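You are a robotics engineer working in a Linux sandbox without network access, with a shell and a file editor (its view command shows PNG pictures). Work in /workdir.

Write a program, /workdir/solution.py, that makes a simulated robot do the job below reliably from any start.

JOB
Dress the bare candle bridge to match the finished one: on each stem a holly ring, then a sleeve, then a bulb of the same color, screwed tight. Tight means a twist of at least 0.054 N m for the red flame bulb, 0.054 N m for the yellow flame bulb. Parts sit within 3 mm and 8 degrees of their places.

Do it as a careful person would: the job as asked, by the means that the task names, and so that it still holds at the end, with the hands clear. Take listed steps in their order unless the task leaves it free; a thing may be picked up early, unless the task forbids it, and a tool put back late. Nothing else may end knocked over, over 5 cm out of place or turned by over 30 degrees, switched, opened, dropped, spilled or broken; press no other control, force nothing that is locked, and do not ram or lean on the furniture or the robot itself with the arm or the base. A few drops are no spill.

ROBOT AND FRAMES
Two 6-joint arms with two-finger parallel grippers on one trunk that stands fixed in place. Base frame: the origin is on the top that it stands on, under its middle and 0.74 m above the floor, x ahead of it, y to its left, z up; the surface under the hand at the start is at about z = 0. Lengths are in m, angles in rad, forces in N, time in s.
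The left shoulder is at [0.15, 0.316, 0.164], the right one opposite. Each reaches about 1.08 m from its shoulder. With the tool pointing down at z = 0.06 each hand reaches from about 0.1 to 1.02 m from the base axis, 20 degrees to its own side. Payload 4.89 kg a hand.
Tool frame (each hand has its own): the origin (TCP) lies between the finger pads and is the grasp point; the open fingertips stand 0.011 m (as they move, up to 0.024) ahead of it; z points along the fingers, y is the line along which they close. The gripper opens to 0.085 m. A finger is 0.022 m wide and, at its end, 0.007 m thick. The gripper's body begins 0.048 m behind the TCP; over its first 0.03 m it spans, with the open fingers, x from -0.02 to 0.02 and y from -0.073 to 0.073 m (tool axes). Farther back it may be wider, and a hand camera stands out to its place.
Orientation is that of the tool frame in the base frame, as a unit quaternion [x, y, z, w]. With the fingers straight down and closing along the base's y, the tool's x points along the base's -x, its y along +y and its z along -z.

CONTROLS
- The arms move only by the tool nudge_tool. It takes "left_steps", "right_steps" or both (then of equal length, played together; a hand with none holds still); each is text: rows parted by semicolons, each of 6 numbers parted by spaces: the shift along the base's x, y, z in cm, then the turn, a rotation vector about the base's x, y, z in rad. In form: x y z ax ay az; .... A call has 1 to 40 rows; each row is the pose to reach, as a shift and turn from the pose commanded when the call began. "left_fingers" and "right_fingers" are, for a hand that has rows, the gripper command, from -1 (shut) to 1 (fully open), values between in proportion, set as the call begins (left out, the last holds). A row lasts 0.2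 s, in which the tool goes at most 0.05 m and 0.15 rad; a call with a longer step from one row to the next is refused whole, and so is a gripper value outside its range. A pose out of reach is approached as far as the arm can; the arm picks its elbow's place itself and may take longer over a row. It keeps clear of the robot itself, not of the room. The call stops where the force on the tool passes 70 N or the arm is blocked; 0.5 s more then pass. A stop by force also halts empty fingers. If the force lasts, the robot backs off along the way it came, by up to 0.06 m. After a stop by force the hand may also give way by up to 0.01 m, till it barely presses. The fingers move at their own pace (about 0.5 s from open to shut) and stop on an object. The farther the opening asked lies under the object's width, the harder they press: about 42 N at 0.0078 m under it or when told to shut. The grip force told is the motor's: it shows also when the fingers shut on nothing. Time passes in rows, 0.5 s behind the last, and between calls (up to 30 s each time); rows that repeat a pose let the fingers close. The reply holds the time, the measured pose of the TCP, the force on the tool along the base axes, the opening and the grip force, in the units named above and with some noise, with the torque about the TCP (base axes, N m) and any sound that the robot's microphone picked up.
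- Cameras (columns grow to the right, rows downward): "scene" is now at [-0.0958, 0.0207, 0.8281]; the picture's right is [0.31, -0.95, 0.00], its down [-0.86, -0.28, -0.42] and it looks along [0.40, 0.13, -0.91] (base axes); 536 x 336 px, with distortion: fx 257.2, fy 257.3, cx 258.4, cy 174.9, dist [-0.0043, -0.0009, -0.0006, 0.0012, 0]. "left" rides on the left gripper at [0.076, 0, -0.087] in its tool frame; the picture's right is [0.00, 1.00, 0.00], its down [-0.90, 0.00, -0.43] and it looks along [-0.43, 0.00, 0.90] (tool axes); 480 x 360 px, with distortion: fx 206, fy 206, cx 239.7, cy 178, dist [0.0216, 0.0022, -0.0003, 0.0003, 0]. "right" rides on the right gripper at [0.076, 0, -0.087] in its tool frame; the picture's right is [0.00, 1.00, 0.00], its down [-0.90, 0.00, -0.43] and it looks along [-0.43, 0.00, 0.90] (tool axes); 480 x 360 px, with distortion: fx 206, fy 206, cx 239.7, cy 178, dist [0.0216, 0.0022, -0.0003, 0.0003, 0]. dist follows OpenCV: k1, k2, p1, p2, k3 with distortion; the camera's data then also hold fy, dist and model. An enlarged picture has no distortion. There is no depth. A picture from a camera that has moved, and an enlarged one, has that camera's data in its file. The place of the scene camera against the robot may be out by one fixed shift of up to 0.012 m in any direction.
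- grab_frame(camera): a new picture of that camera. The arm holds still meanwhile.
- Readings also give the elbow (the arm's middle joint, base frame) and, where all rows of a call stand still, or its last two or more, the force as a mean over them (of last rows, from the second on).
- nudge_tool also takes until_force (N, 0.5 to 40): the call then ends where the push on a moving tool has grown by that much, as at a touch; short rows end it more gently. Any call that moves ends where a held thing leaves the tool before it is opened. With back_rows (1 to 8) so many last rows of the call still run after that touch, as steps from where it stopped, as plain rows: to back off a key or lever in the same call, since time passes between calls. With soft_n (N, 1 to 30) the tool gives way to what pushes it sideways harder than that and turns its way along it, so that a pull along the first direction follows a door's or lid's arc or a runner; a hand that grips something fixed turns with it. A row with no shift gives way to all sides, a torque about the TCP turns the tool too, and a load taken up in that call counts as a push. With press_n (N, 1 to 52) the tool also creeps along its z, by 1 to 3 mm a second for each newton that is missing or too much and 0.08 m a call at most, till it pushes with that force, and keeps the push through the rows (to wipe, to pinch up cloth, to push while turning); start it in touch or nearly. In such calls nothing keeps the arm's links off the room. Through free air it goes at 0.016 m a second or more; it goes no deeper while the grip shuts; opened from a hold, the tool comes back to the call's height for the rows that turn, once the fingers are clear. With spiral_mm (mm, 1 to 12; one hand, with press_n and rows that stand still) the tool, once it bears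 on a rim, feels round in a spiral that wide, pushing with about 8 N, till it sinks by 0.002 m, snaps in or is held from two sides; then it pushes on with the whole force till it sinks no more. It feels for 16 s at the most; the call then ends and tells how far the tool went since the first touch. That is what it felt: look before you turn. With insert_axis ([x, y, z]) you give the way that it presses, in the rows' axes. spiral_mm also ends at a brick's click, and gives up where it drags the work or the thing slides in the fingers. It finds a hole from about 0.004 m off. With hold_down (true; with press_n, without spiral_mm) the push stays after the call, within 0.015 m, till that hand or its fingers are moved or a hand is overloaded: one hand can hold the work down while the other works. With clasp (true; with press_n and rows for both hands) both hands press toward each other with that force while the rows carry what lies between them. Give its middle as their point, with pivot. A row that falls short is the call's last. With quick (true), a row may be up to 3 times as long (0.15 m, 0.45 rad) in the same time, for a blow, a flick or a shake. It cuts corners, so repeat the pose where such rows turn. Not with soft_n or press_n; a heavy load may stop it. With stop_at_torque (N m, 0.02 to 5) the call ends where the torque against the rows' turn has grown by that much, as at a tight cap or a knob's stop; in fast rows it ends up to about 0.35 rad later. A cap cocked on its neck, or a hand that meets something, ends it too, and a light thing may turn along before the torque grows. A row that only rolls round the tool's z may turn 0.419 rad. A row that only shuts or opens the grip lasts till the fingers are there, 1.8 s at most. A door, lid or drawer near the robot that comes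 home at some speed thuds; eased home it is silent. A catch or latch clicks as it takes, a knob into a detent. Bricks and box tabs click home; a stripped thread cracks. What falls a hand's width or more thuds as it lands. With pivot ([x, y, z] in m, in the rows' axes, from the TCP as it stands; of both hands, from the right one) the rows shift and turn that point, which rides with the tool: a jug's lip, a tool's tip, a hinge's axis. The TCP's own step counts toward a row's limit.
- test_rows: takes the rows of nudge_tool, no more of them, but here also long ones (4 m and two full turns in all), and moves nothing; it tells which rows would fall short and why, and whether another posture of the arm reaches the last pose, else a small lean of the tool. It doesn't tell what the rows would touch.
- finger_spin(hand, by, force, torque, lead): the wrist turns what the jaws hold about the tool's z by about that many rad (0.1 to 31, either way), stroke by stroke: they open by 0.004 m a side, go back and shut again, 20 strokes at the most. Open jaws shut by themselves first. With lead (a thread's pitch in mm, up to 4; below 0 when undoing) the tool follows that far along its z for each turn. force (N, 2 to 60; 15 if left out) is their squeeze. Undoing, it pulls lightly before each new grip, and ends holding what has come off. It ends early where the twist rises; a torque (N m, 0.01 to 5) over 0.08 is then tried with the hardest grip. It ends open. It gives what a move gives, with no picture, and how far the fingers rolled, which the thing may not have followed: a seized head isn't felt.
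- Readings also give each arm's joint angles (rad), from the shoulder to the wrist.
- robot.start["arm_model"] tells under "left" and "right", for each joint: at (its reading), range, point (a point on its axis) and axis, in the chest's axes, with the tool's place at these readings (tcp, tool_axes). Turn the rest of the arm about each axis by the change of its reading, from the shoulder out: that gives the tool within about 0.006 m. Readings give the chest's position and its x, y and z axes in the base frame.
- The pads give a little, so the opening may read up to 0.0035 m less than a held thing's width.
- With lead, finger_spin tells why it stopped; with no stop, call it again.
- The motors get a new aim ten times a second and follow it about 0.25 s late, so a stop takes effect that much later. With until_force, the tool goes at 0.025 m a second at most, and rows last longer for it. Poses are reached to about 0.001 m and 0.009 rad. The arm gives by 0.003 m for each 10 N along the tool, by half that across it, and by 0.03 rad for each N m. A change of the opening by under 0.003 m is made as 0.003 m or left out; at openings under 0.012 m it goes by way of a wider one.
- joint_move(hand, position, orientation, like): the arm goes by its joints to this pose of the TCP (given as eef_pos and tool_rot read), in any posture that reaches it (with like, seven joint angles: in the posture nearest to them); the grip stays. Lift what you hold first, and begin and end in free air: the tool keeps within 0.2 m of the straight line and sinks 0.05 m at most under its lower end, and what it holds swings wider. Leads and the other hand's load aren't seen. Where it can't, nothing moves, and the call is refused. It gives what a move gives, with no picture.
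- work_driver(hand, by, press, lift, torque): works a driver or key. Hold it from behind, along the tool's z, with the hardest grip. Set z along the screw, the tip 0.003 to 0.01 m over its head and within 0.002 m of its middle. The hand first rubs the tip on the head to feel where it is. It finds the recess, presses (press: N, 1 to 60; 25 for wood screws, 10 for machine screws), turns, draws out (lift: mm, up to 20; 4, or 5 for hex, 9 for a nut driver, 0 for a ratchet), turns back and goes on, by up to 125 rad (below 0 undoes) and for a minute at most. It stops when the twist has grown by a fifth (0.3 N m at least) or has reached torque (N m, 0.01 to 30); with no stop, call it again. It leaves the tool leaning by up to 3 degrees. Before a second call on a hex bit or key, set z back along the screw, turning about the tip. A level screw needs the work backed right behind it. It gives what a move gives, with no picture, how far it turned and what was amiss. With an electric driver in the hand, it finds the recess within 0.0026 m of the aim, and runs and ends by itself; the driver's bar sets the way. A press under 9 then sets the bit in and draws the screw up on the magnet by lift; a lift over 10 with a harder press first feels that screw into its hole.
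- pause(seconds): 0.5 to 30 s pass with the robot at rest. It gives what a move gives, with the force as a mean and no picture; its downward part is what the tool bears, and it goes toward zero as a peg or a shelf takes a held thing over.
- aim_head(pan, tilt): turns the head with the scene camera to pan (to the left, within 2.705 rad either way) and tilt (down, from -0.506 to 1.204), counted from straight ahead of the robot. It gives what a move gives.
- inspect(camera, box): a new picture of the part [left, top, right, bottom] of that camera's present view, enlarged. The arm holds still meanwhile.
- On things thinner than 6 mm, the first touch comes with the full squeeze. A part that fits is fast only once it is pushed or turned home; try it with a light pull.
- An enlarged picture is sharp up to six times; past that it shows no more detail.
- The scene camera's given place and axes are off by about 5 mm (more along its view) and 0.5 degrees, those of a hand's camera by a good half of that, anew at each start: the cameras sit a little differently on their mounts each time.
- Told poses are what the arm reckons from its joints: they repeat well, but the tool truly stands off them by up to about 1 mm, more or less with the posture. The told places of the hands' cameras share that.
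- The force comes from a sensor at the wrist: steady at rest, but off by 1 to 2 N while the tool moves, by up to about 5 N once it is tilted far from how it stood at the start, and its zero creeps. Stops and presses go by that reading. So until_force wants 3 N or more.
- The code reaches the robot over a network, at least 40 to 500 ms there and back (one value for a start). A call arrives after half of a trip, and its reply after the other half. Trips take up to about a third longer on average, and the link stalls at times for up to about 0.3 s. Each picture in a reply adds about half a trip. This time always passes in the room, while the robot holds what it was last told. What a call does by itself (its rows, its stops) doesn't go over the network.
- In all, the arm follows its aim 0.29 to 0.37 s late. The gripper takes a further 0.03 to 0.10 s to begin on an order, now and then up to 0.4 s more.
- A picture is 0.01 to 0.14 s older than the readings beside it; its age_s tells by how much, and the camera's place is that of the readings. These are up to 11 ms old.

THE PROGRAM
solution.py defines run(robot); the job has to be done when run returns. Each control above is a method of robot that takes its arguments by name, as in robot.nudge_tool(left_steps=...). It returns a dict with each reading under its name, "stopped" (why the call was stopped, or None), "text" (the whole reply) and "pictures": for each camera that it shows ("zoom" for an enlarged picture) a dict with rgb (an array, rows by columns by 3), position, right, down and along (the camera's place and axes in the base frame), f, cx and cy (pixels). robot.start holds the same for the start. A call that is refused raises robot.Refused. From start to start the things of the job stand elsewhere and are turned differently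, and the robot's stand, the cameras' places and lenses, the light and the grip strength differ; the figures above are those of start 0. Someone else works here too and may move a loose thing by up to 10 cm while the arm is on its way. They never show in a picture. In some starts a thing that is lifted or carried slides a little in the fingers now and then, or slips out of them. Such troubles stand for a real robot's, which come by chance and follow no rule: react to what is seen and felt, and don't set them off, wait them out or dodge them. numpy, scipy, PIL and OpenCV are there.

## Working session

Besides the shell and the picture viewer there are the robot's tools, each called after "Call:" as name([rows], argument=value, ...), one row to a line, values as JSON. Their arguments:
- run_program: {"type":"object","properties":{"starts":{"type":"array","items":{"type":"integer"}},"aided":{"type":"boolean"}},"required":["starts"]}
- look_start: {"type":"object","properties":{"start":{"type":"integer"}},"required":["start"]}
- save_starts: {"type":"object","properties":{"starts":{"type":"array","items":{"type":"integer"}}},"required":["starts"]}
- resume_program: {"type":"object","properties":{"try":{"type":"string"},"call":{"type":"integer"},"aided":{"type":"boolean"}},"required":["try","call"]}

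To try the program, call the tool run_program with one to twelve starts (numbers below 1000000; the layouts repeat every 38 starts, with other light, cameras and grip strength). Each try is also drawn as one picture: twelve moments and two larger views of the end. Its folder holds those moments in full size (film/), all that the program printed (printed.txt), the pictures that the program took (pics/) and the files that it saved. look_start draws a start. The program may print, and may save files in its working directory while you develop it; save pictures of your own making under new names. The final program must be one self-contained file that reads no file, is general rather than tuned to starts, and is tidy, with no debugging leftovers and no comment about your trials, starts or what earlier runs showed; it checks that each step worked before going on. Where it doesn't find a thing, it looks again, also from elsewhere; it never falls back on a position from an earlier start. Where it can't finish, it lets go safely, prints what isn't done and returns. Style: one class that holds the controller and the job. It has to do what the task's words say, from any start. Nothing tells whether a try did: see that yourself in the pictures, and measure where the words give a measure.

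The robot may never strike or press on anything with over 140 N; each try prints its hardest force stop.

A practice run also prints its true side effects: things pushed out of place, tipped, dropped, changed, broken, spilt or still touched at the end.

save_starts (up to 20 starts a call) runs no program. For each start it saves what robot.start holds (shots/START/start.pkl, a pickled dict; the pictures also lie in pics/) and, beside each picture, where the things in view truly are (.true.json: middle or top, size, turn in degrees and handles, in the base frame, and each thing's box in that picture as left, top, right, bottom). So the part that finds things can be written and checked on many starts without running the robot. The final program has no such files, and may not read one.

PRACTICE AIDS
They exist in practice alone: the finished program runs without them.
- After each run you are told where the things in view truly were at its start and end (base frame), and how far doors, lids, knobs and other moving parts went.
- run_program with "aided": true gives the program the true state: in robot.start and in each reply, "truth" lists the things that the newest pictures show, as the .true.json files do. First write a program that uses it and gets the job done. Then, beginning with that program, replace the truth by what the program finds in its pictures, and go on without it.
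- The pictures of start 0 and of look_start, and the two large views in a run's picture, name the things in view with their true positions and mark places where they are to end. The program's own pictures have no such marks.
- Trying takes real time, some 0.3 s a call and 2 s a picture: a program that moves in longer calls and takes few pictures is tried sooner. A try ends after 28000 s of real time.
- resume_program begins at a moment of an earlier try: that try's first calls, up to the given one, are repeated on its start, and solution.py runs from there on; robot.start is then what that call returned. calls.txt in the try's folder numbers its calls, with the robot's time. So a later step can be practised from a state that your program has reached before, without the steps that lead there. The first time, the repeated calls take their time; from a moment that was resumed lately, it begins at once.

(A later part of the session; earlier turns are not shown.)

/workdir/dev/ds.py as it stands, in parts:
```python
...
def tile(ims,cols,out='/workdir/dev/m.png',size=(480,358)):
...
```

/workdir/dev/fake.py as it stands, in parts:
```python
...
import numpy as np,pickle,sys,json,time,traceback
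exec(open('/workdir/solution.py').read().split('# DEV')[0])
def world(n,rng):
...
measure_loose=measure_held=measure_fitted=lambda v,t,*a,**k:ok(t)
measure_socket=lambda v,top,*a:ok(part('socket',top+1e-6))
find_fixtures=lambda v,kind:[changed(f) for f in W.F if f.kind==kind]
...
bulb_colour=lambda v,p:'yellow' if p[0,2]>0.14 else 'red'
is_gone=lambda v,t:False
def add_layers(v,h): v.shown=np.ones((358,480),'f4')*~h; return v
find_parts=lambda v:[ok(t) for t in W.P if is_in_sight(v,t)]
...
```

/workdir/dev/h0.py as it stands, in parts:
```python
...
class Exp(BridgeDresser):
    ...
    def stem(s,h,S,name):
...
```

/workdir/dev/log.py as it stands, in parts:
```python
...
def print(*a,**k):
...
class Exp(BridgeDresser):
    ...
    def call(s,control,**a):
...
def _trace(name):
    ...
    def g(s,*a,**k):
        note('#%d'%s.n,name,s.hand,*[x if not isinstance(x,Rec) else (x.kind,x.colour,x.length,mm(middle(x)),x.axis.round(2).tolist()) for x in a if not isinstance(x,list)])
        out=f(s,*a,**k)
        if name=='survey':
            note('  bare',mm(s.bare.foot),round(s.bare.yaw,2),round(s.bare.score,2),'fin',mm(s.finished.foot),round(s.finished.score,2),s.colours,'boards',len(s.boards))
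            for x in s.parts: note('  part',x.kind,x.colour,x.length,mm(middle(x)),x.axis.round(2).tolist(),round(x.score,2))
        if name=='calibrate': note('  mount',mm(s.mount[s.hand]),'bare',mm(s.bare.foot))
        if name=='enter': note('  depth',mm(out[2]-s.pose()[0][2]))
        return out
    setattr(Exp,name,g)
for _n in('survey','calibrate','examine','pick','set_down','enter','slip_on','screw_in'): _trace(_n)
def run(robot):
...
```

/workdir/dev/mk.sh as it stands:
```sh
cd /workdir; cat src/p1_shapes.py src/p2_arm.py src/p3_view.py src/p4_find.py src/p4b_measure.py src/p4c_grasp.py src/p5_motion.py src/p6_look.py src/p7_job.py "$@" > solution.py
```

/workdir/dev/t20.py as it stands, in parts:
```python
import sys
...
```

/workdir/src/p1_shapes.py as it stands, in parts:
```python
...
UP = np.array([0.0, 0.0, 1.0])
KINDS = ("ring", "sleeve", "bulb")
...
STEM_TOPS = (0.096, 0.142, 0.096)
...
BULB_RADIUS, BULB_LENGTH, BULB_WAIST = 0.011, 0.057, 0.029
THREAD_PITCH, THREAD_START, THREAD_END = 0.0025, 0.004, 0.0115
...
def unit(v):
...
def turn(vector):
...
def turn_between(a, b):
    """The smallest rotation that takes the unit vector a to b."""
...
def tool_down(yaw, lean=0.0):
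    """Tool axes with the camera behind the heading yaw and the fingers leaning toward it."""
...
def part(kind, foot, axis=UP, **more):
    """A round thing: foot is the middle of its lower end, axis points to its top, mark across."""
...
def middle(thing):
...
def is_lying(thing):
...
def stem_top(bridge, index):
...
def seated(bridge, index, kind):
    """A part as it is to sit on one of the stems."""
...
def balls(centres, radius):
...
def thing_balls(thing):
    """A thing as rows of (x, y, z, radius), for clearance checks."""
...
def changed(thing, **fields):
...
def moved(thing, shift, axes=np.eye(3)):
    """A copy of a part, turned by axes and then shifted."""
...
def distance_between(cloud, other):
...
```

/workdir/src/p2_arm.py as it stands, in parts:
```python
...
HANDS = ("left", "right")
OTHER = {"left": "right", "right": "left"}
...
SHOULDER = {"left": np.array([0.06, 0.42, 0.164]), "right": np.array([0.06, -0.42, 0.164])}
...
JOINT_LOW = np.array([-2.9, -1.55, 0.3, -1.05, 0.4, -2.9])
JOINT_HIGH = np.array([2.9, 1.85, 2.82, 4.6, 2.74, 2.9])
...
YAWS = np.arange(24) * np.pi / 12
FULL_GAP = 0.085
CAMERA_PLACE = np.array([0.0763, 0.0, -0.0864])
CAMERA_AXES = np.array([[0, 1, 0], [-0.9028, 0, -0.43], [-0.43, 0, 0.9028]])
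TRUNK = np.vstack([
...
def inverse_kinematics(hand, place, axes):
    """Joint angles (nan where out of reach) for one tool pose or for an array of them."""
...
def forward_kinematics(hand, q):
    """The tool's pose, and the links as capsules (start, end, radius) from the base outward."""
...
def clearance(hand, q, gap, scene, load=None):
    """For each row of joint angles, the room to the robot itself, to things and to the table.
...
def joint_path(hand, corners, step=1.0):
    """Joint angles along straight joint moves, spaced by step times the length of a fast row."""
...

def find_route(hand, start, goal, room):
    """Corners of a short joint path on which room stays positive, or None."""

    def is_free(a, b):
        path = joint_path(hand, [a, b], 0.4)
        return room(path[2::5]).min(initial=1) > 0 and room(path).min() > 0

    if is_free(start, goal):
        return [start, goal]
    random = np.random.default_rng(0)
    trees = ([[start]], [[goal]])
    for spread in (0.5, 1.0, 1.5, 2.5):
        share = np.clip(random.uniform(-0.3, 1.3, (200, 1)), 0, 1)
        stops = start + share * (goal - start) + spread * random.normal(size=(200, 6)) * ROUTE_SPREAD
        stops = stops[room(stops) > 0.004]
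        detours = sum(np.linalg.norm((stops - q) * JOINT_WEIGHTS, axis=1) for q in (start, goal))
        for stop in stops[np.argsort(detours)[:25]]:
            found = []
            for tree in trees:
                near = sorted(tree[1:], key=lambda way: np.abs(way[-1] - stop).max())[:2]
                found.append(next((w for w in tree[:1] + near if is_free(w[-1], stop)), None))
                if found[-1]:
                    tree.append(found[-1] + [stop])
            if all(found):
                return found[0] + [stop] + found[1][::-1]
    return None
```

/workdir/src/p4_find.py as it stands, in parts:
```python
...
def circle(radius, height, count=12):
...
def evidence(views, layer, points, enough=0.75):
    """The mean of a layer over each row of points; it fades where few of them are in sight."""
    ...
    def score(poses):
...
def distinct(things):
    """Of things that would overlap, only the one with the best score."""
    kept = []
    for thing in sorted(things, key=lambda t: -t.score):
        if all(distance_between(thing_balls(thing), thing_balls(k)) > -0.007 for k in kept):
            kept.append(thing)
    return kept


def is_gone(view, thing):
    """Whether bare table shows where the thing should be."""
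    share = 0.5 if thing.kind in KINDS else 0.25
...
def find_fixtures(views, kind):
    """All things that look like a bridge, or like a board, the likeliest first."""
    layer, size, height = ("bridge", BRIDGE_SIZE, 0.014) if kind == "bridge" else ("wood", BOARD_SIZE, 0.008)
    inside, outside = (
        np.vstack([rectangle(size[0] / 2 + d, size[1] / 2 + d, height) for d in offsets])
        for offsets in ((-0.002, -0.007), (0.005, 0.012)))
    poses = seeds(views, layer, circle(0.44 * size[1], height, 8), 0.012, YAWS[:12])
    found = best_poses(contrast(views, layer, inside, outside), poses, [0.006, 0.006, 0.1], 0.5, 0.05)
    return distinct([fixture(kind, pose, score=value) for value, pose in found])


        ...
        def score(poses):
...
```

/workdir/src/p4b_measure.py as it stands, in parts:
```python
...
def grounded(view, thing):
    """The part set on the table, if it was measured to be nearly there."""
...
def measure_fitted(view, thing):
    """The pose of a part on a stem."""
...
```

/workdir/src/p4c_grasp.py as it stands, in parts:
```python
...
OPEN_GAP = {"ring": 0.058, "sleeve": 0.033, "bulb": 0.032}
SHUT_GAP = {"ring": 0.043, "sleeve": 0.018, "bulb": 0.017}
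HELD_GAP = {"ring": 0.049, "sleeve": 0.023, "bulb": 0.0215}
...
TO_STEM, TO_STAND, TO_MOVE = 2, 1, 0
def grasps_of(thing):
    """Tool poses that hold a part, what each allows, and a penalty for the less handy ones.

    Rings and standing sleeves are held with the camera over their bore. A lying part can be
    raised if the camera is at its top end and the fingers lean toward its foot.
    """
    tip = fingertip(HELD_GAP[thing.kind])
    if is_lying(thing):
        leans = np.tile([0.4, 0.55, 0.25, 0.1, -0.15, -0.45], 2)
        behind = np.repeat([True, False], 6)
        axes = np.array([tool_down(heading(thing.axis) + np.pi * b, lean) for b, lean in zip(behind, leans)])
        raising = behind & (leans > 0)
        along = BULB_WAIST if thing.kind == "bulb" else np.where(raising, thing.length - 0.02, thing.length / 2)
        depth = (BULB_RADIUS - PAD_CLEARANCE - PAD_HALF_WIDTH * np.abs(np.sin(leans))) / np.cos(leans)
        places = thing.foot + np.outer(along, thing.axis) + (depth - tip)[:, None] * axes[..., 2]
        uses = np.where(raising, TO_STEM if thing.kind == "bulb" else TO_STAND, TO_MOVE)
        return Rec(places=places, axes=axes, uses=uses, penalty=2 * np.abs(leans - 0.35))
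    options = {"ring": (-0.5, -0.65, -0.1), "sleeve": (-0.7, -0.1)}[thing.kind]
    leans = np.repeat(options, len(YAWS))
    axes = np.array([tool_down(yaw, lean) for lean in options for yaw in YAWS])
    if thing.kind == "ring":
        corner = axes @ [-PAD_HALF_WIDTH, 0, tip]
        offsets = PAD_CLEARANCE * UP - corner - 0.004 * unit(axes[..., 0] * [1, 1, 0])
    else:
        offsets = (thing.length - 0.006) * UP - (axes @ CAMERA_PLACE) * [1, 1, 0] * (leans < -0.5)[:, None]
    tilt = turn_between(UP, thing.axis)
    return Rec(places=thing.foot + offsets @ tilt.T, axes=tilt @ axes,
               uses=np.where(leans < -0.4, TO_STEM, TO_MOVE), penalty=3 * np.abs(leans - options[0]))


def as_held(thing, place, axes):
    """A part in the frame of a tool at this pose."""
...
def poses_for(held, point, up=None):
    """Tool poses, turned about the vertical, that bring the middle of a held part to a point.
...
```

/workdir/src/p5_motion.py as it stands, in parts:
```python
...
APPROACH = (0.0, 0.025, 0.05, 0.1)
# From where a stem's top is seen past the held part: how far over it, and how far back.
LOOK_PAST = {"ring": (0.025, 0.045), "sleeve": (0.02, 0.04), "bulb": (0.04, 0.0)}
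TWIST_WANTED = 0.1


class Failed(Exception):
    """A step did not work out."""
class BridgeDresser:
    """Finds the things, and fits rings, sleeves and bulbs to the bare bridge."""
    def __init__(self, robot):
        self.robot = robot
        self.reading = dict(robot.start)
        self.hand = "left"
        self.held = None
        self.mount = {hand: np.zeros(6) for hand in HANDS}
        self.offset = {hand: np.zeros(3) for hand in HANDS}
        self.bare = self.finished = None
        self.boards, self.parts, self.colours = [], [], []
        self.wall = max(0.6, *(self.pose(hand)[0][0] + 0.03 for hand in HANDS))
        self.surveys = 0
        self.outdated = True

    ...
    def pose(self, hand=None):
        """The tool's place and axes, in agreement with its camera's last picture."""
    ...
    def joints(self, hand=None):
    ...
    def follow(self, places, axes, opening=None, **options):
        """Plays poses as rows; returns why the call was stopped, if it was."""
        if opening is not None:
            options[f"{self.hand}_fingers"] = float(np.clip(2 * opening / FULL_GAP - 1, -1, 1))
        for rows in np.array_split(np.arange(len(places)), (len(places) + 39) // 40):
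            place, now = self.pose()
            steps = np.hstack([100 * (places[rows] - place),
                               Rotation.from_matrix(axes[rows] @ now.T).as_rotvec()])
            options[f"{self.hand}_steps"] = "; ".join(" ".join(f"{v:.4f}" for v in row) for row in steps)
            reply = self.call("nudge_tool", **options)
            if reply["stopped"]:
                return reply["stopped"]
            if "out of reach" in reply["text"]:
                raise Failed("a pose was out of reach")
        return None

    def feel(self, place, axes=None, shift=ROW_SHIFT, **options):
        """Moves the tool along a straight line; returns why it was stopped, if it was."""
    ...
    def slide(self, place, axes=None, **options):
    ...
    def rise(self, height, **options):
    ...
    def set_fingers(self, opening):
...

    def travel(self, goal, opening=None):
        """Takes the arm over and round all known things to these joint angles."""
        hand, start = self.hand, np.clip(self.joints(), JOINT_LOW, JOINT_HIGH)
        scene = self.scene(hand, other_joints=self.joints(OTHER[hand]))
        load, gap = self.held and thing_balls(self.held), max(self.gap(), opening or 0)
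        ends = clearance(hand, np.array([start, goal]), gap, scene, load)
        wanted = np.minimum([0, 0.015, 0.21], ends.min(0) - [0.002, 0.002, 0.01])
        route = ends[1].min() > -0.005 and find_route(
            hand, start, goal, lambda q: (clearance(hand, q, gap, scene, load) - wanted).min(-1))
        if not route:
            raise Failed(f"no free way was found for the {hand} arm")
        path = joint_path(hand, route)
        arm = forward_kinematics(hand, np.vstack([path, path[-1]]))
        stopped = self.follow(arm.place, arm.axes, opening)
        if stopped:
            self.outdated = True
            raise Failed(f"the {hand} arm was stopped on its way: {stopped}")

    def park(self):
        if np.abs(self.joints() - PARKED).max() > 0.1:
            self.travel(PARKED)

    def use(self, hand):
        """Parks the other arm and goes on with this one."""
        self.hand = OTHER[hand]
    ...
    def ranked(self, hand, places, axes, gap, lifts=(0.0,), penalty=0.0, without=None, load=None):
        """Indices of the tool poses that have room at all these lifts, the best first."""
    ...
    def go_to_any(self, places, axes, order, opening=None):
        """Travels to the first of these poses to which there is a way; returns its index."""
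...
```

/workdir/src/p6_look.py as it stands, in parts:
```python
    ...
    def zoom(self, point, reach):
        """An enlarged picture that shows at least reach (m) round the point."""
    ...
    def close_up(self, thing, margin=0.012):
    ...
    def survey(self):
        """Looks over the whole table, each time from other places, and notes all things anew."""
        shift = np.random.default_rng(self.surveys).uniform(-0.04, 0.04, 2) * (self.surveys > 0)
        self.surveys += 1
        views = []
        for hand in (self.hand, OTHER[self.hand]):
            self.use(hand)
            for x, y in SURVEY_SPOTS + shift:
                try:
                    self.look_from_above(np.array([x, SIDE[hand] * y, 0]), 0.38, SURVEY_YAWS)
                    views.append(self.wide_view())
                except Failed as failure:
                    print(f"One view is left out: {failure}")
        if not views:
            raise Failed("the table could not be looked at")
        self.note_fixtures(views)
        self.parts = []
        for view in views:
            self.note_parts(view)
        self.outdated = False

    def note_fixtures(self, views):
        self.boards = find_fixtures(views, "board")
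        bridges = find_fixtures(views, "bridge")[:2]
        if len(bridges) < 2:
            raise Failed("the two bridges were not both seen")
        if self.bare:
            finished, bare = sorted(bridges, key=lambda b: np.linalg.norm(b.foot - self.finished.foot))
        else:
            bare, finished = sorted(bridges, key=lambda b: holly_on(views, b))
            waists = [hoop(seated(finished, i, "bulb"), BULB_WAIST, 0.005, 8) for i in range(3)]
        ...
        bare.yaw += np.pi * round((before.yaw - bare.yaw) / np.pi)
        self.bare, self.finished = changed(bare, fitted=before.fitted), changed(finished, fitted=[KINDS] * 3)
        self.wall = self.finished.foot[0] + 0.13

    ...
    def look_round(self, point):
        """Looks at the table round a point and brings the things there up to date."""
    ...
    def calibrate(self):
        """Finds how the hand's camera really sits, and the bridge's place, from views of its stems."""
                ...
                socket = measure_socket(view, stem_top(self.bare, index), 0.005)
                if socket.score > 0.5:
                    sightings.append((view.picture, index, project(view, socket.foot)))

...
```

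View /workdir/dev/m.png

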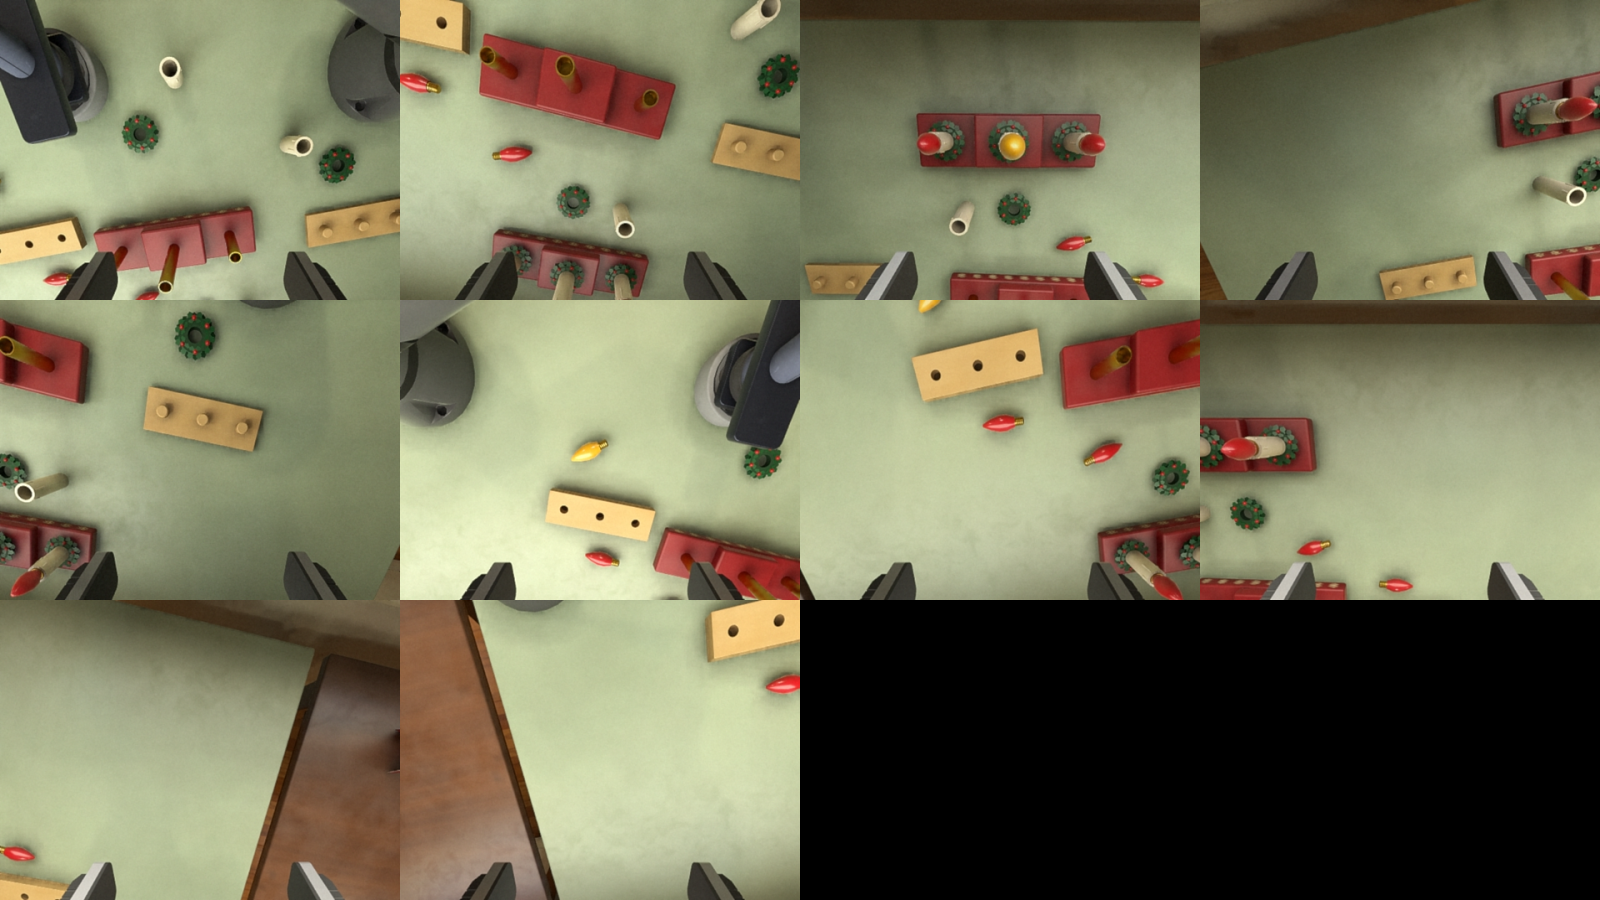

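```bash
cd /workdir; python3 - <<'E'
def sub(p,*pairs):
    s=open(p).read()
    for a,b in zip(pairs[::2],pairs[1::2]):
        assert s.count(a)==1,(p,a,s.count(a)); s=s.replace(a,b)
    open(p,'w').write(s)
open('dev/sub.py','w').write('''def sub(p,*pairs):
    p='/workdir/src/'+[f for f in __import__('os').listdir('/workdir/src') if f.startswith(p+'_')][0]; s=open(p).read()
    for a,b in zip(pairs[::2],pairs[1::2]):
        assert s.count(a)==1,(p,a,s.count(a)); s=s.replace(a,b)
    open(p,'w').write(s)
''')
sub('src/p2_arm.py','FULL_GAP = 0.085\n','FULL_GAP = 0.085\nTRAVEL_HEIGHT = 0.22\n',
'def find_route(','''def way_up(hand, q, room):
    """Joint angles straight up from these to the travel height, or as far as the robot allows."""
    arm, (to_robot, _, to_table) = forward_kinematics(hand, q), room(q[None])[0]
    lifts = np.arange(0.02, TRAVEL_HEIGHT - max(to_table, 0) + 0.019, 0.02)[:, None]
    way = inverse_kinematics(hand, arm.place + lifts * UP, np.tile(arm.axes, (len(lifts), 1, 1)))
    free = np.logical_and.accumulate(room(way)[:, 0] > min(to_robot, 0) - 0.002)
    return [q, *way[free]]


def find_route(''')
sub('src/p4_find.py','''    """Of things that would overlap, only the one with the best score."""
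    kept = []
    for thing in sorted(things, key=lambda t: -t.score):
        if all(distance_between(thing_balls(thing), thing_balls(k)) > -0.007 for k in kept):
''','''    """Of things that would overlap, only the one with the best score."""

    def are_apart(a, b):
        columns = all(t.kind == "sleeve" and not is_lying(t) for t in (a, b))
        return distance_between(thing_balls(a), thing_balls(b)) > (0.008 if columns else -0.007)

    kept = []
    for thing in sorted(things, key=lambda t: -t.score):
        if all(are_apart(thing, other) for other in kept):
''','"""All things that look like a bridge, or like a board, the likeliest first."""','"""The two things that look most like a bridge, or like a board."""',
'[0.006, 0.006, 0.1], 0.5, 0.05)','[0.006, 0.006, 0.1], 0.4, 0.05)','score=value) for value, pose in found])','score=value) for value, pose in found])[:2]')
sub('src/p4c_grasp.py','"ring": (-0.5, -0.65, -0.1)','"ring": (-0.55, -0.7, -0.1)')
s=open('src/p5_motion.py').read()
a=s.index('    def travel('); b=s.index('    def park(')
s=s[:a]+'''    def travel(self, goal, opening=None):
        """Takes the arm straight up, over and round all known things, and down to these joint angles."""
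        hand, start = self.hand, np.clip(self.joints(), JOINT_LOW, JOINT_HIGH)
        scene = self.scene(hand, other_joints=self.joints(OTHER[hand]))
        load, gap = self.held and thing_balls(self.held), max(self.gap(), opening or 0)

        def room(q):
            return clearance(hand, q, gap, scene, load)

        up, down = way_up(hand, start, room), way_up(hand, goal, room)[::-1]
        ends = room(np.array([up[-1], down[0]])).min(0)
        wanted = np.minimum([0, 0.02, TRAVEL_HEIGHT], ends - [0.002, 0.002, 0.015])
        route = ends[1] > 0 and room(np.array(down)).min() > -0.005 and find_route(
            hand, up[-1], down[0], lambda q: (room(q) - wanted).min(-1))
        if not route:
            raise Failed(f"no free way was found for the {hand} arm")
        path = np.vstack([joint_path(hand, way) for way in (up, route, down) if len(way) > 1] + [goal])
        arm = forward_kinematics(hand, path)
        stopped = self.follow(arm.place, arm.axes, opening)
        if stopped:
            self.outdated = True
            raise Failed(f"the {hand} arm was stopped on its way: {stopped}")

'''+s[b:]
s=s.replace('self.boards, self.parts, self.colours = [], [], []','self.boards, self.parts, self.colours, self.views = [], [], [], []\n        self.tight = [False] * 3')
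s=s.replace('''            if reply["stopped"]:
''','''            if reply["stopped"]:
''')
open('src/p5_motion.py','w').write(s)
sub('src/p6_look.py','''        for hand in (self.hand, OTHER[self.hand]):
            self.use(hand)
''','''        for hand in (self.hand, OTHER[self.hand]):
            if not self.held:
                self.use(hand)
''','''        self.parts = []
''','''        self.parts, self.views = [], views
''','find_fixtures(views, "bridge")[:2]','find_fixtures(views, "bridge")','socket.score > 0.5','socket.score > 0.35',
'''        self.bare, self.finished = changed(bare, fitted=before.fitted), changed(finished, fitted=[KINDS] * 3)
''','''        unmoved = max(np.linalg.norm(stem_top(bare, i) - stem_top(before, i)) for i in (0, 2)) < 0.006
        self.bare = before if unmoved and self.bare else changed(bare, fitted=before.fitted)
        self.finished = changed(finished, fitted=[KINDS] * 3)
''')
E
cat > src/p7_job.py <<'E'

    # ------------------------------------------------------------ planning

    def stems_for(self, thing):
        """The stems that are ready for this part, the low ones first."""
        return [i for i in (0, 2, 1) if len(self.bare.fitted[i]) == KINDS.index(thing.kind)
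                and abs(seated(self.bare, i, thing.kind).length - thing.length) < 0.005
                and thing.colour in (None, self.colours[i])]

    def stem_poses(self, hand, held, index):
        """Tool poses that hold a part at the mouth of a stem, and those with room, the best first."""
        top = stem_top(self.bare, index)
        places, axes = poses_for(held, top + held.length / 2 * UP)
        depth = top[2] - seated(self.bare, index, held.kind).foot[2] - 0.006
        order = self.ranked(hand, places, axes, OPEN_GAP[held.kind], (-depth, 0.04, -depth / 2, 0.0))
        seen = self.ranked(hand, looking_past(held, places, axes), axes, HELD_GAP[held.kind],
                           load=thing_balls(held))
        return places, axes, [i for i in order if i in seen]

    def plan(self, thing):
        """The most useful way to take a part: a hand, grasps in order, and what they allow."""
        grasps, plans = grasps_of(thing), []
        for hand in (self.hand, OTHER[self.hand]):
            order = self.ranked(hand, grasps.places, grasps.axes, OPEN_GAP[thing.kind], APPROACH,
                                grasps.penalty, without=thing)
            direct = [i for i in order if grasps.uses[i] == TO_STEM]
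            for i in direct[:4]:
                held = as_held(thing, grasps.places[i], grasps.axes[i])
                if any(len(self.stem_poses(hand, held, index)[2]) > 1 for index in self.stems_for(thing)):
                    return Rec(hand=hand, order=[i] + [j for j in direct if j != i], use=TO_STEM)
            standing = [i for i in order if grasps.uses[i] == TO_STAND]
            plans += [Rec(hand=hand, order=indices, use=use)
                      for use, indices in ((TO_STAND, standing), (TO_MOVE, order)) if indices]
        return max(plans, key=lambda plan: plan.use, default=None)

    def choose(self, kind):
        """The part to take next, with its plan; it may be one that lies in the way."""
        wanted = [thing for thing in self.parts if thing.kind == kind]
        fitting = [thing for thing in wanted if self.stems_for(thing)]
        options = [(thing, plan) for thing in fitting or wanted if (plan := self.plan(thing))]
        if options:
            return max(options, key=lambda option: (
                option[0].score > 0.3, self.stems_for(option[0]) != [1], option[1].use, option[1].hand == self.hand))
        for blocked in fitting:
            for thing in sorted(self.parts, key=lambda t: np.linalg.norm(middle(t) - middle(blocked)))[1:]:
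                near = distance_between(thing_balls(thing), thing_balls(blocked)) < 0.05
                if near and (plan := self.plan(thing)):
                    return thing, plan
        self.outdated = True
        raise Failed(f"no {kind} that is still needed was found within reach")

    # ------------------------------------------------------------ handling parts

    def forget(self, thing):
        self.parts = [other for other in self.parts if other is not thing]

    def examine(self, thing):
        """Looks at a part and its neighbours from above, and measures it closely."""
        self.look_round(middle(thing))
        near = [other for other in self.parts
                if other.kind == thing.kind and np.linalg.norm((middle(other) - middle(thing))[:2]) < 0.03]
        if not near:
            raise Failed(f"the {thing.kind} is no longer where it was")
        guess = min(near, key=lambda other: np.linalg.norm(middle(other) - middle(thing)))
        view = self.close_up(guess, 0.02)
        thing = grounded(view, measure_loose(view, guess))
        self.forget(guess)
        if thing.score < 0.4:
            raise Failed(f"what looked like a {thing.kind} is none")
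        self.parts.append(thing)
        return thing

    def pick(self, thing, plan):
        """Takes a part with the first of the planned grasps that can be reached, and lifts it."""
        grasps = grasps_of(thing)
        i = self.go_to_any(grasps.places + 0.05 * UP, grasps.axes, plan.order, OPEN_GAP[thing.kind])
        view = self.close_up(thing)
        seen = grounded(view, measure_loose(view, thing, 0.002, sure=True))
        if seen.score < 0.4:
            raise Failed(f"the {thing.kind} is no longer where it was")
        grasps = grasps_of(seen)
        self.slide(grasps.places[i] + 0.012 * UP, grasps.axes[i], shift=0.02, until_force=10)
        self.feel(grasps.places[i], grasps.axes[i], shift=0.006, until_force=8)
        if self.pose()[0][2] > grasps.places[i][2] + 0.003:
            raise Failed(f"the fingers met something beside the {thing.kind}")
        self.set_fingers(SHUT_GAP[thing.kind])
        if abs(self.gap() - HELD_GAP[thing.kind]) > 0.003:
            self.set_fingers(OPEN_GAP[thing.kind])
            raise Failed(f"the fingers did not close on the {thing.kind}")
        self.forget(thing)
        place, axes = self.pose()
        self.held = changed(as_held(seen, place, axes), up=axes[2], origin=middle(seen), use=plan.use, tries=0)
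        self.rise(0.015, shift=0.01)
        self.rise(0.06)
        self.measure_held()

    def fetch(self, kind):
        """Picks up the part that is to be handled next."""
        thing, plan = self.choose(kind)
        self.use(plan.hand)
        thing = self.examine(thing)
        plan = self.plan(thing)
        if not plan:
            raise Failed(f"there is no room to take the {thing.kind}")
        self.use(plan.hand)
        self.pick(thing, plan)

    def check_grip(self):
        kind = self.held.kind
        if self.gap() < SHUT_GAP[kind] + 0.0012:
            self.held, self.outdated = None, True
            raise Failed(f"the {kind} has slipped out of the fingers")

    def measure_held(self):
        """Looks how the part lies between the fingers now; tells whether it could be made out."""
        self.check_grip()
        view = self.close_up(moved(self.held, *self.pose()), 0.008)
        seen = moved(self.held, view.tool_place, view.tool_axes)
        for _ in range(3):
            guess, seen = seen, measure_held(view, seen)
            if np.linalg.norm(seen.foot - guess.foot) < 0.0015:
                break
        if seen.score > 0.35:
            self.held = as_held(seen, view.tool_place, view.tool_axes)
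        return seen.score > 0.35

    def release(self):
        """Opens the fingers; returns the part where it is left."""
        thing = moved(self.held, *self.pose())
        self.set_fingers(OPEN_GAP[thing.kind])
        self.held = None
        return thing

    def free_spots(self, near):
        """Places on the bare table with room round them, the nearest first."""
        x, y = np.mgrid[0.15:self.wall - 0.15:0.035, -0.42:0.43:0.035]
        spots = np.column_stack([x.ravel(), y.ravel(), np.zeros(x.size)])
        spots = spots[evidence(self.views, "table", spots[:, None] + circle(0.04, 0.0)) > 0.7]
        cloud = np.vstack([self.scene(self.hand).things] + [balls(SHOULDER[hand], 0.12) for hand in HANDS])
        room = (np.linalg.norm(spots[:, None, :2] - cloud[:, :2], axis=-1) - cloud[:, 3]).min(1)
        cost = np.linalg.norm(spots - near, axis=1) - 6 * np.minimum(room, 0.09)
        return [spots[i] for i in np.argsort(cost) if room[i] > 0.05]

    def set_down(self):
        """Puts the held part on a free spot, if possible one from which it can go to its stem."""
        held = self.held
        upright = held.use == TO_STAND or abs(held.up @ held.axis) > 0.7
        height = held.length / 2 if upright else BULB_RADIUS
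        enough = TO_STAND if held.kind == "sleeve" and not upright else TO_STEM
        options = []
        for spot in self.free_spots(held.origin)[:30]:
            places, axes = poses_for(held, spot + height * UP, resting_up(held, upright))
            order = self.ranked(self.hand, places + 0.003 * UP, axes, OPEN_GAP[held.kind], APPROACH)
            for i in order[:1] if upright else order[:12:2]:
                plan = self.plan(moved(held, places[i], axes[i]))
                options.append((plan.use if plan else -1, spot, places[i], axes[i]))
            if options and (max(option[0] for option in options) >= enough or not self.stems_for(held)):
                break
        if not options:
            raise Failed(f"there is no free spot for the {held.kind}")
        _, spot, place, axes = max(options, key=lambda option: option[0])
        self.travel(inverse_kinematics(self.hand, place + 0.05 * UP, axes))
        self.measure_held()
        axes = turn_between(axes @ resting_up(self.held, upright), UP) @ axes
        place = spot + height * UP - axes @ middle(self.held)
        if not self.feel(place + 0.012 * UP, axes, shift=0.025, until_force=6):
            self.feel(place - 0.004 * UP, axes, shift=0.002, until_force=3)
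        self.check_grip()
        self.parts.append(changed(self.release(), score=0.5))
        self.rise(0.05, shift=0.02)

    # ------------------------------------------------------------ dressing a stem

    def locate_stem(self, index):
        top = stem_top(self.bare, index)
        socket = measure_socket(self.zoom(top, 0.018), top)
        if socket.score < 0.35:
            self.outdated = True
            raise Failed("the stem is no longer where it was")
        self.bare.foot = self.bare.foot + socket.foot - top
        return socket.foot

    def enter(self, index):
        """Brings the lower end of the held part onto a stem, or into its socket."""
        places, axes, order = self.stem_poses(self.hand, self.held, index)
        self.go_to_any(looking_past(self.held, places, axes), axes, order)
        for _ in range(4):
            if not self.measure_held():
                raise Failed(f"the {self.held.kind} could not be made out in the fingers")
            top, axes = self.locate_stem(index), self.pose()[1]
            axes = turn_between(axes @ self.held.axis, UP) @ axes
            mouth = top - axes @ self.held.foot
            self.slide(mouth + 0.012 * UP, axes, shift=0.02)
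            self.slide(mouth + 0.003 * UP, axes)
            self.feel(mouth - 0.01 * UP, axes, shift=0.002, until_force=6)
            self.check_grip()
            if self.pose()[0][2] < mouth[2] - 0.0025:
                return mouth
            self.slide(mouth + 0.012 * UP, axes)
            self.slide(looking_past(self.held, mouth, axes), axes)
        raise Failed(f"the {self.held.kind} does not go onto its stem")

    def slip_on(self, index):
        """Puts the held ring or sleeve over a stem and down to its seat."""
        mouth = self.enter(index)
        seat = seated(self.bare, index, self.held.kind)
        place = mouth - (STEM_TOPS[index] - seat.foot[2]) * UP
        if not self.feel(place + 0.008 * UP, shift=0.005, until_force=10):
            self.feel(place - 0.003 * UP, shift=0.002, until_force=5)
        thing = self.release()
        self.bare.fitted[index].append(thing.kind)
        self.slide(mouth + 0.03 * UP if thing.kind == "ring" else place + 0.04 * UP)
        seen = measure_fitted(self.close_up(seat), changed(seat, mark=unit(thing.mark * [1, 1, 0])))
        if seen.score < 0.4 or abs(seen.foot[2] - seat.foot[2]) > 0.003:
            print(f"The {thing.kind} on stem {index + 1} does not seem to sit right.")

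    def stand_in(self, index):
        """Stands the held bulb in a socket."""
        self.enter(index)
        self.release()
        self.bare.fitted[index].append("bulb")
        place, axes = self.pose()
        self.slide(place - 0.04 * axes[:, 2] + 0.015 * UP, shift=0.02)

    def deliver(self):
        """Takes the held part to a stem that is ready for it, or else to the table."""
        self.check_grip()
        self.held.tries += 1
        if self.held.use == TO_STEM and self.held.tries < 3:
            for index in self.stems_for(self.held):
                if self.stem_poses(self.hand, self.held, index)[2]:
                    return self.stand_in(index) if self.held.kind == "bulb" else self.slip_on(index)
        return self.set_down()

    def roll(self, angle):
        place, axes = self.pose()
        self.follow(np.array([place] * 3), np.array([axes @ turn(angle * UP)] * 3))
        return self.reading[f"{self.hand}_torque"][2]

    def tighten(self, index):
        """Takes a bulb that stands in its socket from above and screws it tight."""
        top = stem_top(self.bare, index)
        axes = np.array([tool_down(yaw) for yaw in YAWS])
        places = np.tile(top + 0.038 * UP, (len(YAWS), 1))
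        for hand in (self.hand, OTHER[self.hand]):
            roll = np.nan_to_num(inverse_kinematics(hand, places, axes)[:, 5])
            order = self.ranked(hand, places, axes, OPEN_GAP["bulb"], (-0.007, 0.02, 0.06), np.abs(roll))
            if order:
                break
        self.use(hand)
        i = self.go_to_any(places + 0.06 * UP, axes, order, OPEN_GAP["bulb"])
        bulb = part("bulb", top - THREAD_START * UP)
        seen = measure_fitted(self.close_up(bulb), bulb)
        if seen.score < 0.4 or seen.axis[2] < np.cos(0.2):
            self.bare.fitted[index].pop()
            self.outdated = True
            raise Failed("the bulb does not stand in its socket")
        self.slide(places[i], axes[i], shift=0.015, until_force=8)
        for angle in (10.0, 10.0, 6.0):
            reply = self.call("finger_spin", hand=self.hand, by=angle, torque=0.07, lead=1000 * THREAD_PITCH)
            if "twist" in reply["text"]:
                break
        slack = self.roll(0)
        self.set_fingers(SHUT_GAP["bulb"])
        twist = 0
        for _ in range(25):
            twist = self.roll(0.04) - slack
            if twist > TWIST_WANTED:
                break
        self.set_fingers(OPEN_GAP["bulb"])
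        self.rise(0.06)
        seat = seated(self.bare, index, "bulb")
        seen = measure_fitted(self.close_up(seat), seat)
        self.tight[index] = True
        print(f"Bulb {index + 1}: twist {twist:.3f} N m, {1000 * (seen.foot - seat.foot)[2]:+.1f} mm from its seat.")

    # ------------------------------------------------------------ the job

    def missing(self):
        fitted = self.bare.fitted if self.bare else [[]] * 3
        return [(kind, index) for kind in KINDS for index in range(3) if kind not in fitted[index]]

    def step(self):
        """Does the next thing that the job needs."""
        if self.outdated:
            return self.survey()
        for hand in (self.hand, OTHER[self.hand]):
            if not self.mount[hand].any():
                self.use(hand)
                return self.calibrate()
        if self.held:
            return self.deliver()
        for index in range(3):
            if "bulb" in self.bare.fitted[index] and not self.tight[index]:
                return self.tighten(index)
        return self.fetch(self.missing()[0][0])

    def withdraw(self):
        """Lets go of a part that is still held, and takes both arms out of the way."""
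        if self.held:
            try:
                self.set_down()
            except Failed:
                if self.held:
                    self.feel(self.pose()[0] * [1, 1, 0], shift=0.005, until_force=3)
                    self.release()
        self.park()

    def run(self):
        failures = 0
        for _ in range(MOST_STEPS):
            if all(self.tight) or failures > MOST_FAILURES:
                break
            try:
                self.step()
            except Failed as failure:
                print(f"Trying again: {failure}.")
                failures += 1
        try:
            self.withdraw()
        except Failed as failure:
            print(f"The hand could not be taken away: {failure}.")
        for kind, index in self.missing():
            print(f"Not done: the {kind} on stem {index + 1}.")


def run(robot):
    BridgeDresser(robot).run()
E
cat >> src/p4c_grasp.py <<'E'
def resting_up(held, upright):
    """The direction in the tool's frame that points up when a held part stands, or lies."""
    return held.axis if upright else unit(held.up - (held.up @ held.axis) * held.axis)


def looking_past(held, places, axes):
    """Tool places, drawn back from a stem's mouth, from which it is seen past the held part."""
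    over, back = {"ring": (0.025, 0.045), "sleeve": (0.02, 0.04), "bulb": (0.04, 0.0)}[held.kind]
    return places + over * UP - back * unit(axes[..., 2] * [1, 1, 0])


E
python3 - <<'E'
exec(open('/workdir/dev/sub.py').read())
sub('p5','''# From where a stem's top is seen past the held part: how far over it, and how far back.
LOOK_PAST = {"ring": (0.025, 0.045), "sleeve": (0.02, 0.04), "bulb": (0.04, 0.0)}
''','','TWIST_WANTED = 0.1\n','TWIST_WANTED = 0.1\nMOST_STEPS, MOST_FAILURES = 70, 7\n')
s=open('/workdir/dev/log.py').read()
s=s.replace("'slip_on','screw_in')","'slip_on','stand_in','tighten')").replace("for x in a if not isinstance(x,list)]","for x in a if not hasattr(x,'order')]")
s=s.replace("*extra)","*[x[:130] for x in extra])")
open('/workdir/dev/log.py','w').write(s)
s=open('/workdir/dev/fake.py').read()
s=s.replace("is_gone=lambda v,t:False","is_gone=lambda v,t:False\nevidence=lambda v,l,p,*a:np.ones(len(p))")
open('/workdir/dev/fake.py','w').write(s)
E
sh dev/mk.sh; python3 dev/t20.py | grep -v "^ \|^\[" ; timeout 500 python3 dev/fake.py 0 3 5 2>&1 | grep -v Bulb | uniq -c
```

```text
0 [0.252 0.09  0.   ] -1.6057029118347832
0 left [6, 20, 12]
0 right [12, 22, 10]
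24 left [6, 18, 12]
24 right [12, 20, 10]
3 [ 0.369 -0.096  0.   ] -1.954768762233649
0 left [12, 23, 14]
0 right [14, 23, 10]
24 left [10, 19, 10]
24 right [12, 19, 7]
5 [ 0.37  -0.165  0.   ] -3.1066860685499065
0 left [2, 22, 10]
0 right [5, 22, 5]
24 left [2, 18, 10]
24 right [3, 18, 5]
7 [ 0.255 -0.028  0.   ] -0.12217304763960307
0 left [8, 22, 14]
0 right [10, 23, 14]
24 left [4, 19, 12]
24 right [2, 20, 12]
      1 == 0 cpu 6 robot 517 pics 105 picks 10
      1 == 3 cpu 6 robot 490 pics 100 picks 9
      1 !! LIMIT [ 1.23802042         nan         nan         nan  2.1129431  -0.25753145] slide
      8 Trying again: the left arm does not get there.
      1 Not done: the bulb on stem 2.
      1 == 5 cpu 6 robot 420 pics 90 picks 8
```

```bash
cd /workdir; python3 - <<'E'
exec(open('/workdir/dev/sub.py').read())
sub('p7','''        place, axes = self.pose()
        self.slide(place - 0.04 * axes[:, 2] + 0.015 * UP, shift=0.02)
''','''        self.rise(0.04, shift=0.015)
''')
E
sh dev/mk.sh; cp solution.py /tmp/sol_fake.py; sed -i "s#open('/workdir/solution.py')#open('/tmp/sol_fake.py')#" dev/fake.py; (timeout 900 python3 dev/fake.py $(seq 1 37) > /tmp/fake.txt 2>&1 &) ; sh dev/mk.sh dev/log.py; sleep 60; grep -v Bulb /tmp/fake.txt | uniq -c
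```

```text
      1 == 1 cpu 6 robot 484 pics 100 picks 9
      8 Trying again: no bulb that is still needed was found within reach.
      1 Not done: the bulb on stem 3.
      1 == 2 cpu 8 robot 657 pics 162 picks 8
      1 == 3 cpu 6 robot 489 pics 100 picks 9
      1 == 4 cpu 6 robot 517 pics 105 picks 10
      1 == 5 cpu 7 robot 522 pics 105 picks 10
      1 == 6 cpu 7 robot 508 pics 105 picks 10
      1 == 7 cpu 6 robot 515 pics 105 picks 10
      1 == 8 cpu 6 robot 483 pics 100 picks 9
      1 == 9 cpu 7 robot 528 pics 110 picks 11
```

Call:
run_program(starts=[0,1,3,4])

```text
start 0: the program ran to its end; ended at 519 s after 238 calls; force stops 0; side effects: none; picture: runs/021_start0/film.png
truly, at the start (base frame, m): bare candle bridge middle [0.252, 0.09, 0.071], turned -92.0 degrees; holly ring middle [0.183, 0.35, 0.006], turned 178.0 degrees; short candle sleeve middle [0.139, 0.284, 0.03], turned 103.0 degrees; holly ring middle [0.084, 0.076, 0.006], turned -19.0 degrees; tall candle sleeve middle [0.407, 0.183, 0.043], turned 55.0 degrees; holly ring middle [0.407, 0.108, 0.006], turned -20.0 degrees; short candle sleeve middle [0.023, 0.139, 0.03], turned -35.0 degrees; red flame bulb middle [0.283, -0.122, 0.011], turned 86.0 degrees; yellow flame bulb middle [0.12, -0.174, 0.011], turned 127.0 degrees; red flame bulb middle [0.352, 0.011, 0.011], turned -163.0 degrees; finished candle bridge middle [0.51, 0.12, 0.093], turned -90.0 degrees; bulb holder middle [0.21, -0.14, 0.01], turned -90.0 degrees; peg board middle [0.28, 0.38, 0.013], turned -90.0 degrees
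truly, at the end (base frame, m): bare candle bridge middle [0.252, 0.09, 0.071], turned -92.0 degrees; holly ring middle [0.255, 0.174, 0.03], turned -107.0 degrees; short candle sleeve middle [0.248, 0.005, 0.066], turned 88.0 degrees; holly ring middle [0.248, 0.005, 0.03], turned -93.0 degrees; tall candle sleeve middle [0.251, 0.09, 0.099], turned 24.0 degrees; holly ring middle [0.251, 0.09, 0.05], turned -36.0 degrees; short candle sleeve middle [0.256, 0.175, 0.066], turned 10.0 degrees; red flame bulb middle [0.133, 0.126, 0.011], turned 103.0 degrees; yellow flame bulb middle [0.12, -0.174, 0.011], turned 127.0 degrees; red flame bulb middle [0.34, -0.069, 0.011], turned 168.0 degrees; red greeting card middle [0.57, -0.71, 0.053], turned -76.0 degrees; bulb holder middle [0.21, -0.14, 0.01], turned -90.0 degrees
Trying again: the bulb is no longer where it was.
Trying again: the bulb does not stand in its socket.
Traceback (most recent call last):
  File "solution.py", line 1646, in run
    try: e.run()
         ~~~~~^^
  File "solution.py", line 1581, in run
    self.step()
    ~~~~~~~~~^^
  File "solution.py", line 1552, in step
    return self.survey()
           ~~~~~~~~~~~^^
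  File "solution.py", line 1637, in g
    note('  bare',mm(s.bare.foot),round(s.bare.yaw,2),round(s.bare.score,2),'fin',mm(s.finished.foot),round(s.finished.score,2),s.colours,'boards',len(s.boards))
                                                            ^^^^^^^^^^^^
AttributeError: 'types.SimpleNamespace' object has no attribute 'score'

start 1: the program ran to its end; ended at 254 s after 131 calls; force stops 0; side effects: none; picture: runs/021_start1/film.png
truly, at the start (base frame, m): bare candle bridge middle [0.24, -0.019, 0.071], turned -144.0 degrees; holly ring middle [0.292, 0.186, 0.006], turned -76.0 degrees; short candle sleeve middle [0.134, 0.224, 0.03], turned -53.0 degrees; holly ring middle [0.474, 0.351, 0.006], turned -20.0 degrees; tall candle sleeve middle [0.308, 0.346, 0.043], turned -126.0 degrees; holly ring middle [0.458, -0.022, 0.006], turned 164.0 degrees; short candle sleeve middle [0.522, 0.073, 0.03], turned -21.0 degrees; red flame bulb middle [0.096, -0.235, 0.011], turned 99.0 degrees; yellow flame bulb middle [0.376, -0.117, 0.011], turned 92.0 degrees; red flame bulb middle [0.275, -0.177, 0.011], turned 160.0 degrees; finished candle bridge middle [0.61, -0.03, 0.093], turned -90.0 degrees; peg board middle [0.38, 0.23, 0.013], turned -90.0 degrees
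truly, at the end (base frame, m): bare candle bridge middle [0.24, -0.019, 0.071], turned -144.0 degrees; holly ring middle [0.171, -0.069, 0.03], turned 151.0 degrees; holly ring middle [0.47, 0.271, 0.006], turned -50.0 degrees; tall candle sleeve middle [0.308, 0.346, 0.043], turned -126.0 degrees; holly ring middle [0.31, 0.03, 0.03], turned -90.0 degrees; red flame bulb middle [0.096, -0.235, 0.011], turned 99.0 degrees; yellow flame bulb middle [0.376, -0.117, 0.011], turned 92.0 degrees; red flame bulb middle [0.275, -0.177, 0.011], turned 160.0 degrees; bulb holder middle [0.31, -0.29, 0.01], turned -90.0 degrees
Trying again: the left arm was stopped on its way: stopped in row 10 (left hand): the held thing left the tool; the commanded pose is now the measured one.
One view is left out: the left arm does not get there
Traceback (most recent call last):
  File "solution.py", line 1646, in run
    try: e.run()
         ~~~~~^^
  File "solution.py", line 1581, in run
    self.step()
    ~~~~~~~~~^^
  File "solution.py", line 1552, in step
    return self.survey()
           ~~~~~~~~~~~^^
  File "solution.py", line 1637, in g
    note('  bare',mm(s.bare.foot),round(s.bare.yaw,2),round(s.bare.score,2),'fin',mm(s.finished.foot),round(s.finished.score,2),s.colours,'boards',len(s.boards))
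                                                            ^^^^^^^^^^^^
AttributeError: 'types.SimpleNamespace' object has no attribute 'score'

start 3: the program ran to its end; ended at 452 s after 232 calls; force stops 0; side effects: none; picture: runs/021_start3/film.png
truly, at the start (base frame, m): bare candle bridge middle [0.369, -0.096, 0.071], turned 68.0 degrees; holly ring middle [0.229, -0.034, 0.006], turned 8.0 degrees; short candle sleeve middle [0.097, -0.118, 0.03], turned -88.0 degrees; holly ring middle [0.128, 0.233, 0.006], turned -45.0 degrees; tall candle sleeve middle [0.237, 0.131, 0.043], turned 18.0 degrees; holly ring middle [0.148, 0.074, 0.006], turned 26.0 degrees; short candle sleeve middle [0.116, -0.05, 0.03], turned 54.0 degrees; yellow flame bulb middle [0.217, -0.159, 0.011], turned 77.0 degrees; red flame bulb middle [0.346, -0.291, 0.011], turned -138.0 degrees; finished candle bridge middle [0.56, -0.13, 0.093], turned -90.0 degrees; peg board middle [0.33, 0.13, 0.013], turned -90.0 degrees
truly, at the end (base frame, m): bare candle bridge middle [0.369, -0.096, 0.071], turned 68.0 degrees; holly ring middle [0.37, -0.095, 0.05], turned 38.0 degrees; short candle sleeve middle [0.4, -0.017, 0.066], turned -57.0 degrees; holly ring middle [0.338, -0.175, 0.03], turned -89.0 degrees; tall candle sleeve middle [0.369, -0.096, 0.099], turned 63.0 degrees; holly ring middle [0.401, -0.016, 0.03], turned 163.0 degrees; short candle sleeve middle [0.337, -0.174, 0.066], turned 59.0 degrees; red flame bulb middle [0.138, -0.271, 0.011], turned -3.0 degrees; yellow flame bulb middle [0.217, -0.159, 0.011], turned 77.0 degrees; red flame bulb middle [0.516, -0.354, 0.011], turned -16.0 degrees; peg board middle [0.33, 0.13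, 0.013], turned -90.0 degrees
Trying again: the bulb does not stand in its socket.
Traceback (most recent call last):
  File "solution.py", line 1646, in run
    try: e.run()
         ~~~~~^^
  File "solution.py", line 1581, in run
    self.step()
    ~~~~~~~~~^^
  File "solution.py", line 1552, in step
    return self.survey()
           ~~~~~~~~~~~^^
  File "solution.py", line 1637, in g
    note('  bare',mm(s.bare.foot),round(s.bare.yaw,2),round(s.bare.score,2),'fin',mm(s.finished.foot),round(s.finished.score,2),s.colours,'boards',len(s.boards))
                                                            ^^^^^^^^^^^^
AttributeError: 'types.SimpleNamespace' object has no attribute 'score'

start 4: the program ran to its end; ended at 946 s after 310 calls; force stops 0; side effects: none; picture: runs/021_start4/film.png
truly, at the start (base frame, m): bare candle bridge middle [0.277, -0.043, 0.071], turned -169.0 degrees; holly ring middle [0.486, 0.331, 0.006], turned 53.0 degrees; short candle sleeve middle [0.582, 0.146, 0.03], turned 145.0 degrees; holly ring middle [0.141, 0.183, 0.006], turned 69.0 degrees; tall candle sleeve middle [0.248, 0.255, 0.011], turned 62.0 degrees; holly ring middle [0.191, 0.36, 0.006], turned 31.0 degrees; short candle sleeve middle [0.105, 0.032, 0.03], turned -121.0 degrees; red flame bulb middle [0.379, -0.3, 0.011], turned 78.0 degrees; yellow flame bulb middle [0.327, -0.147, 0.011], turned -133.0 degrees; red flame bulb middle [0.161, -0.159, 0.011], turned -43.0 degrees; finished candle bridge middle [0.61, -0.08, 0.093], turned -90.0 degrees; peg board middle [0.327, 0.156, 0.013], turned -76.0 degrees
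truly, at the end (base frame, m): bare candle bridge middle [0.277, -0.044, 0.071], turned -169.0 degrees; holly ring middle [0.277, -0.044, 0.05], turned 37.0 degrees; short candle sleeve middle [0.36, -0.029, 0.066], turned 117.0 degrees; holly ring middle [0.36, -0.029, 0.03], turned 143.0 degrees; tall candle sleeve middle [0.277, -0.045, 0.099], turned 57.0 degrees; holly ring middle [0.194, -0.06, 0.03], turned -70.0 degrees; short candle sleeve middle [0.193, -0.06, 0.066], turned -45.0 degrees; red flame bulb middle [0.36, -0.029, 0.113], turned -59.0 degrees; yellow flame bulb middle [0.277, -0.044, 0.158], turned -44.0 degrees; red flame bulb middle [0.193, -0.06, 0.113], turned -59.0 degrees
Bulb 1: twist 0.250 N m, -1.6 mm from its seat.
Bulb 2: twist 0.150 N m, +0.2 mm from its seat.
Bulb 3: twist 0.120 N m, -4.5 mm from its seat.
```

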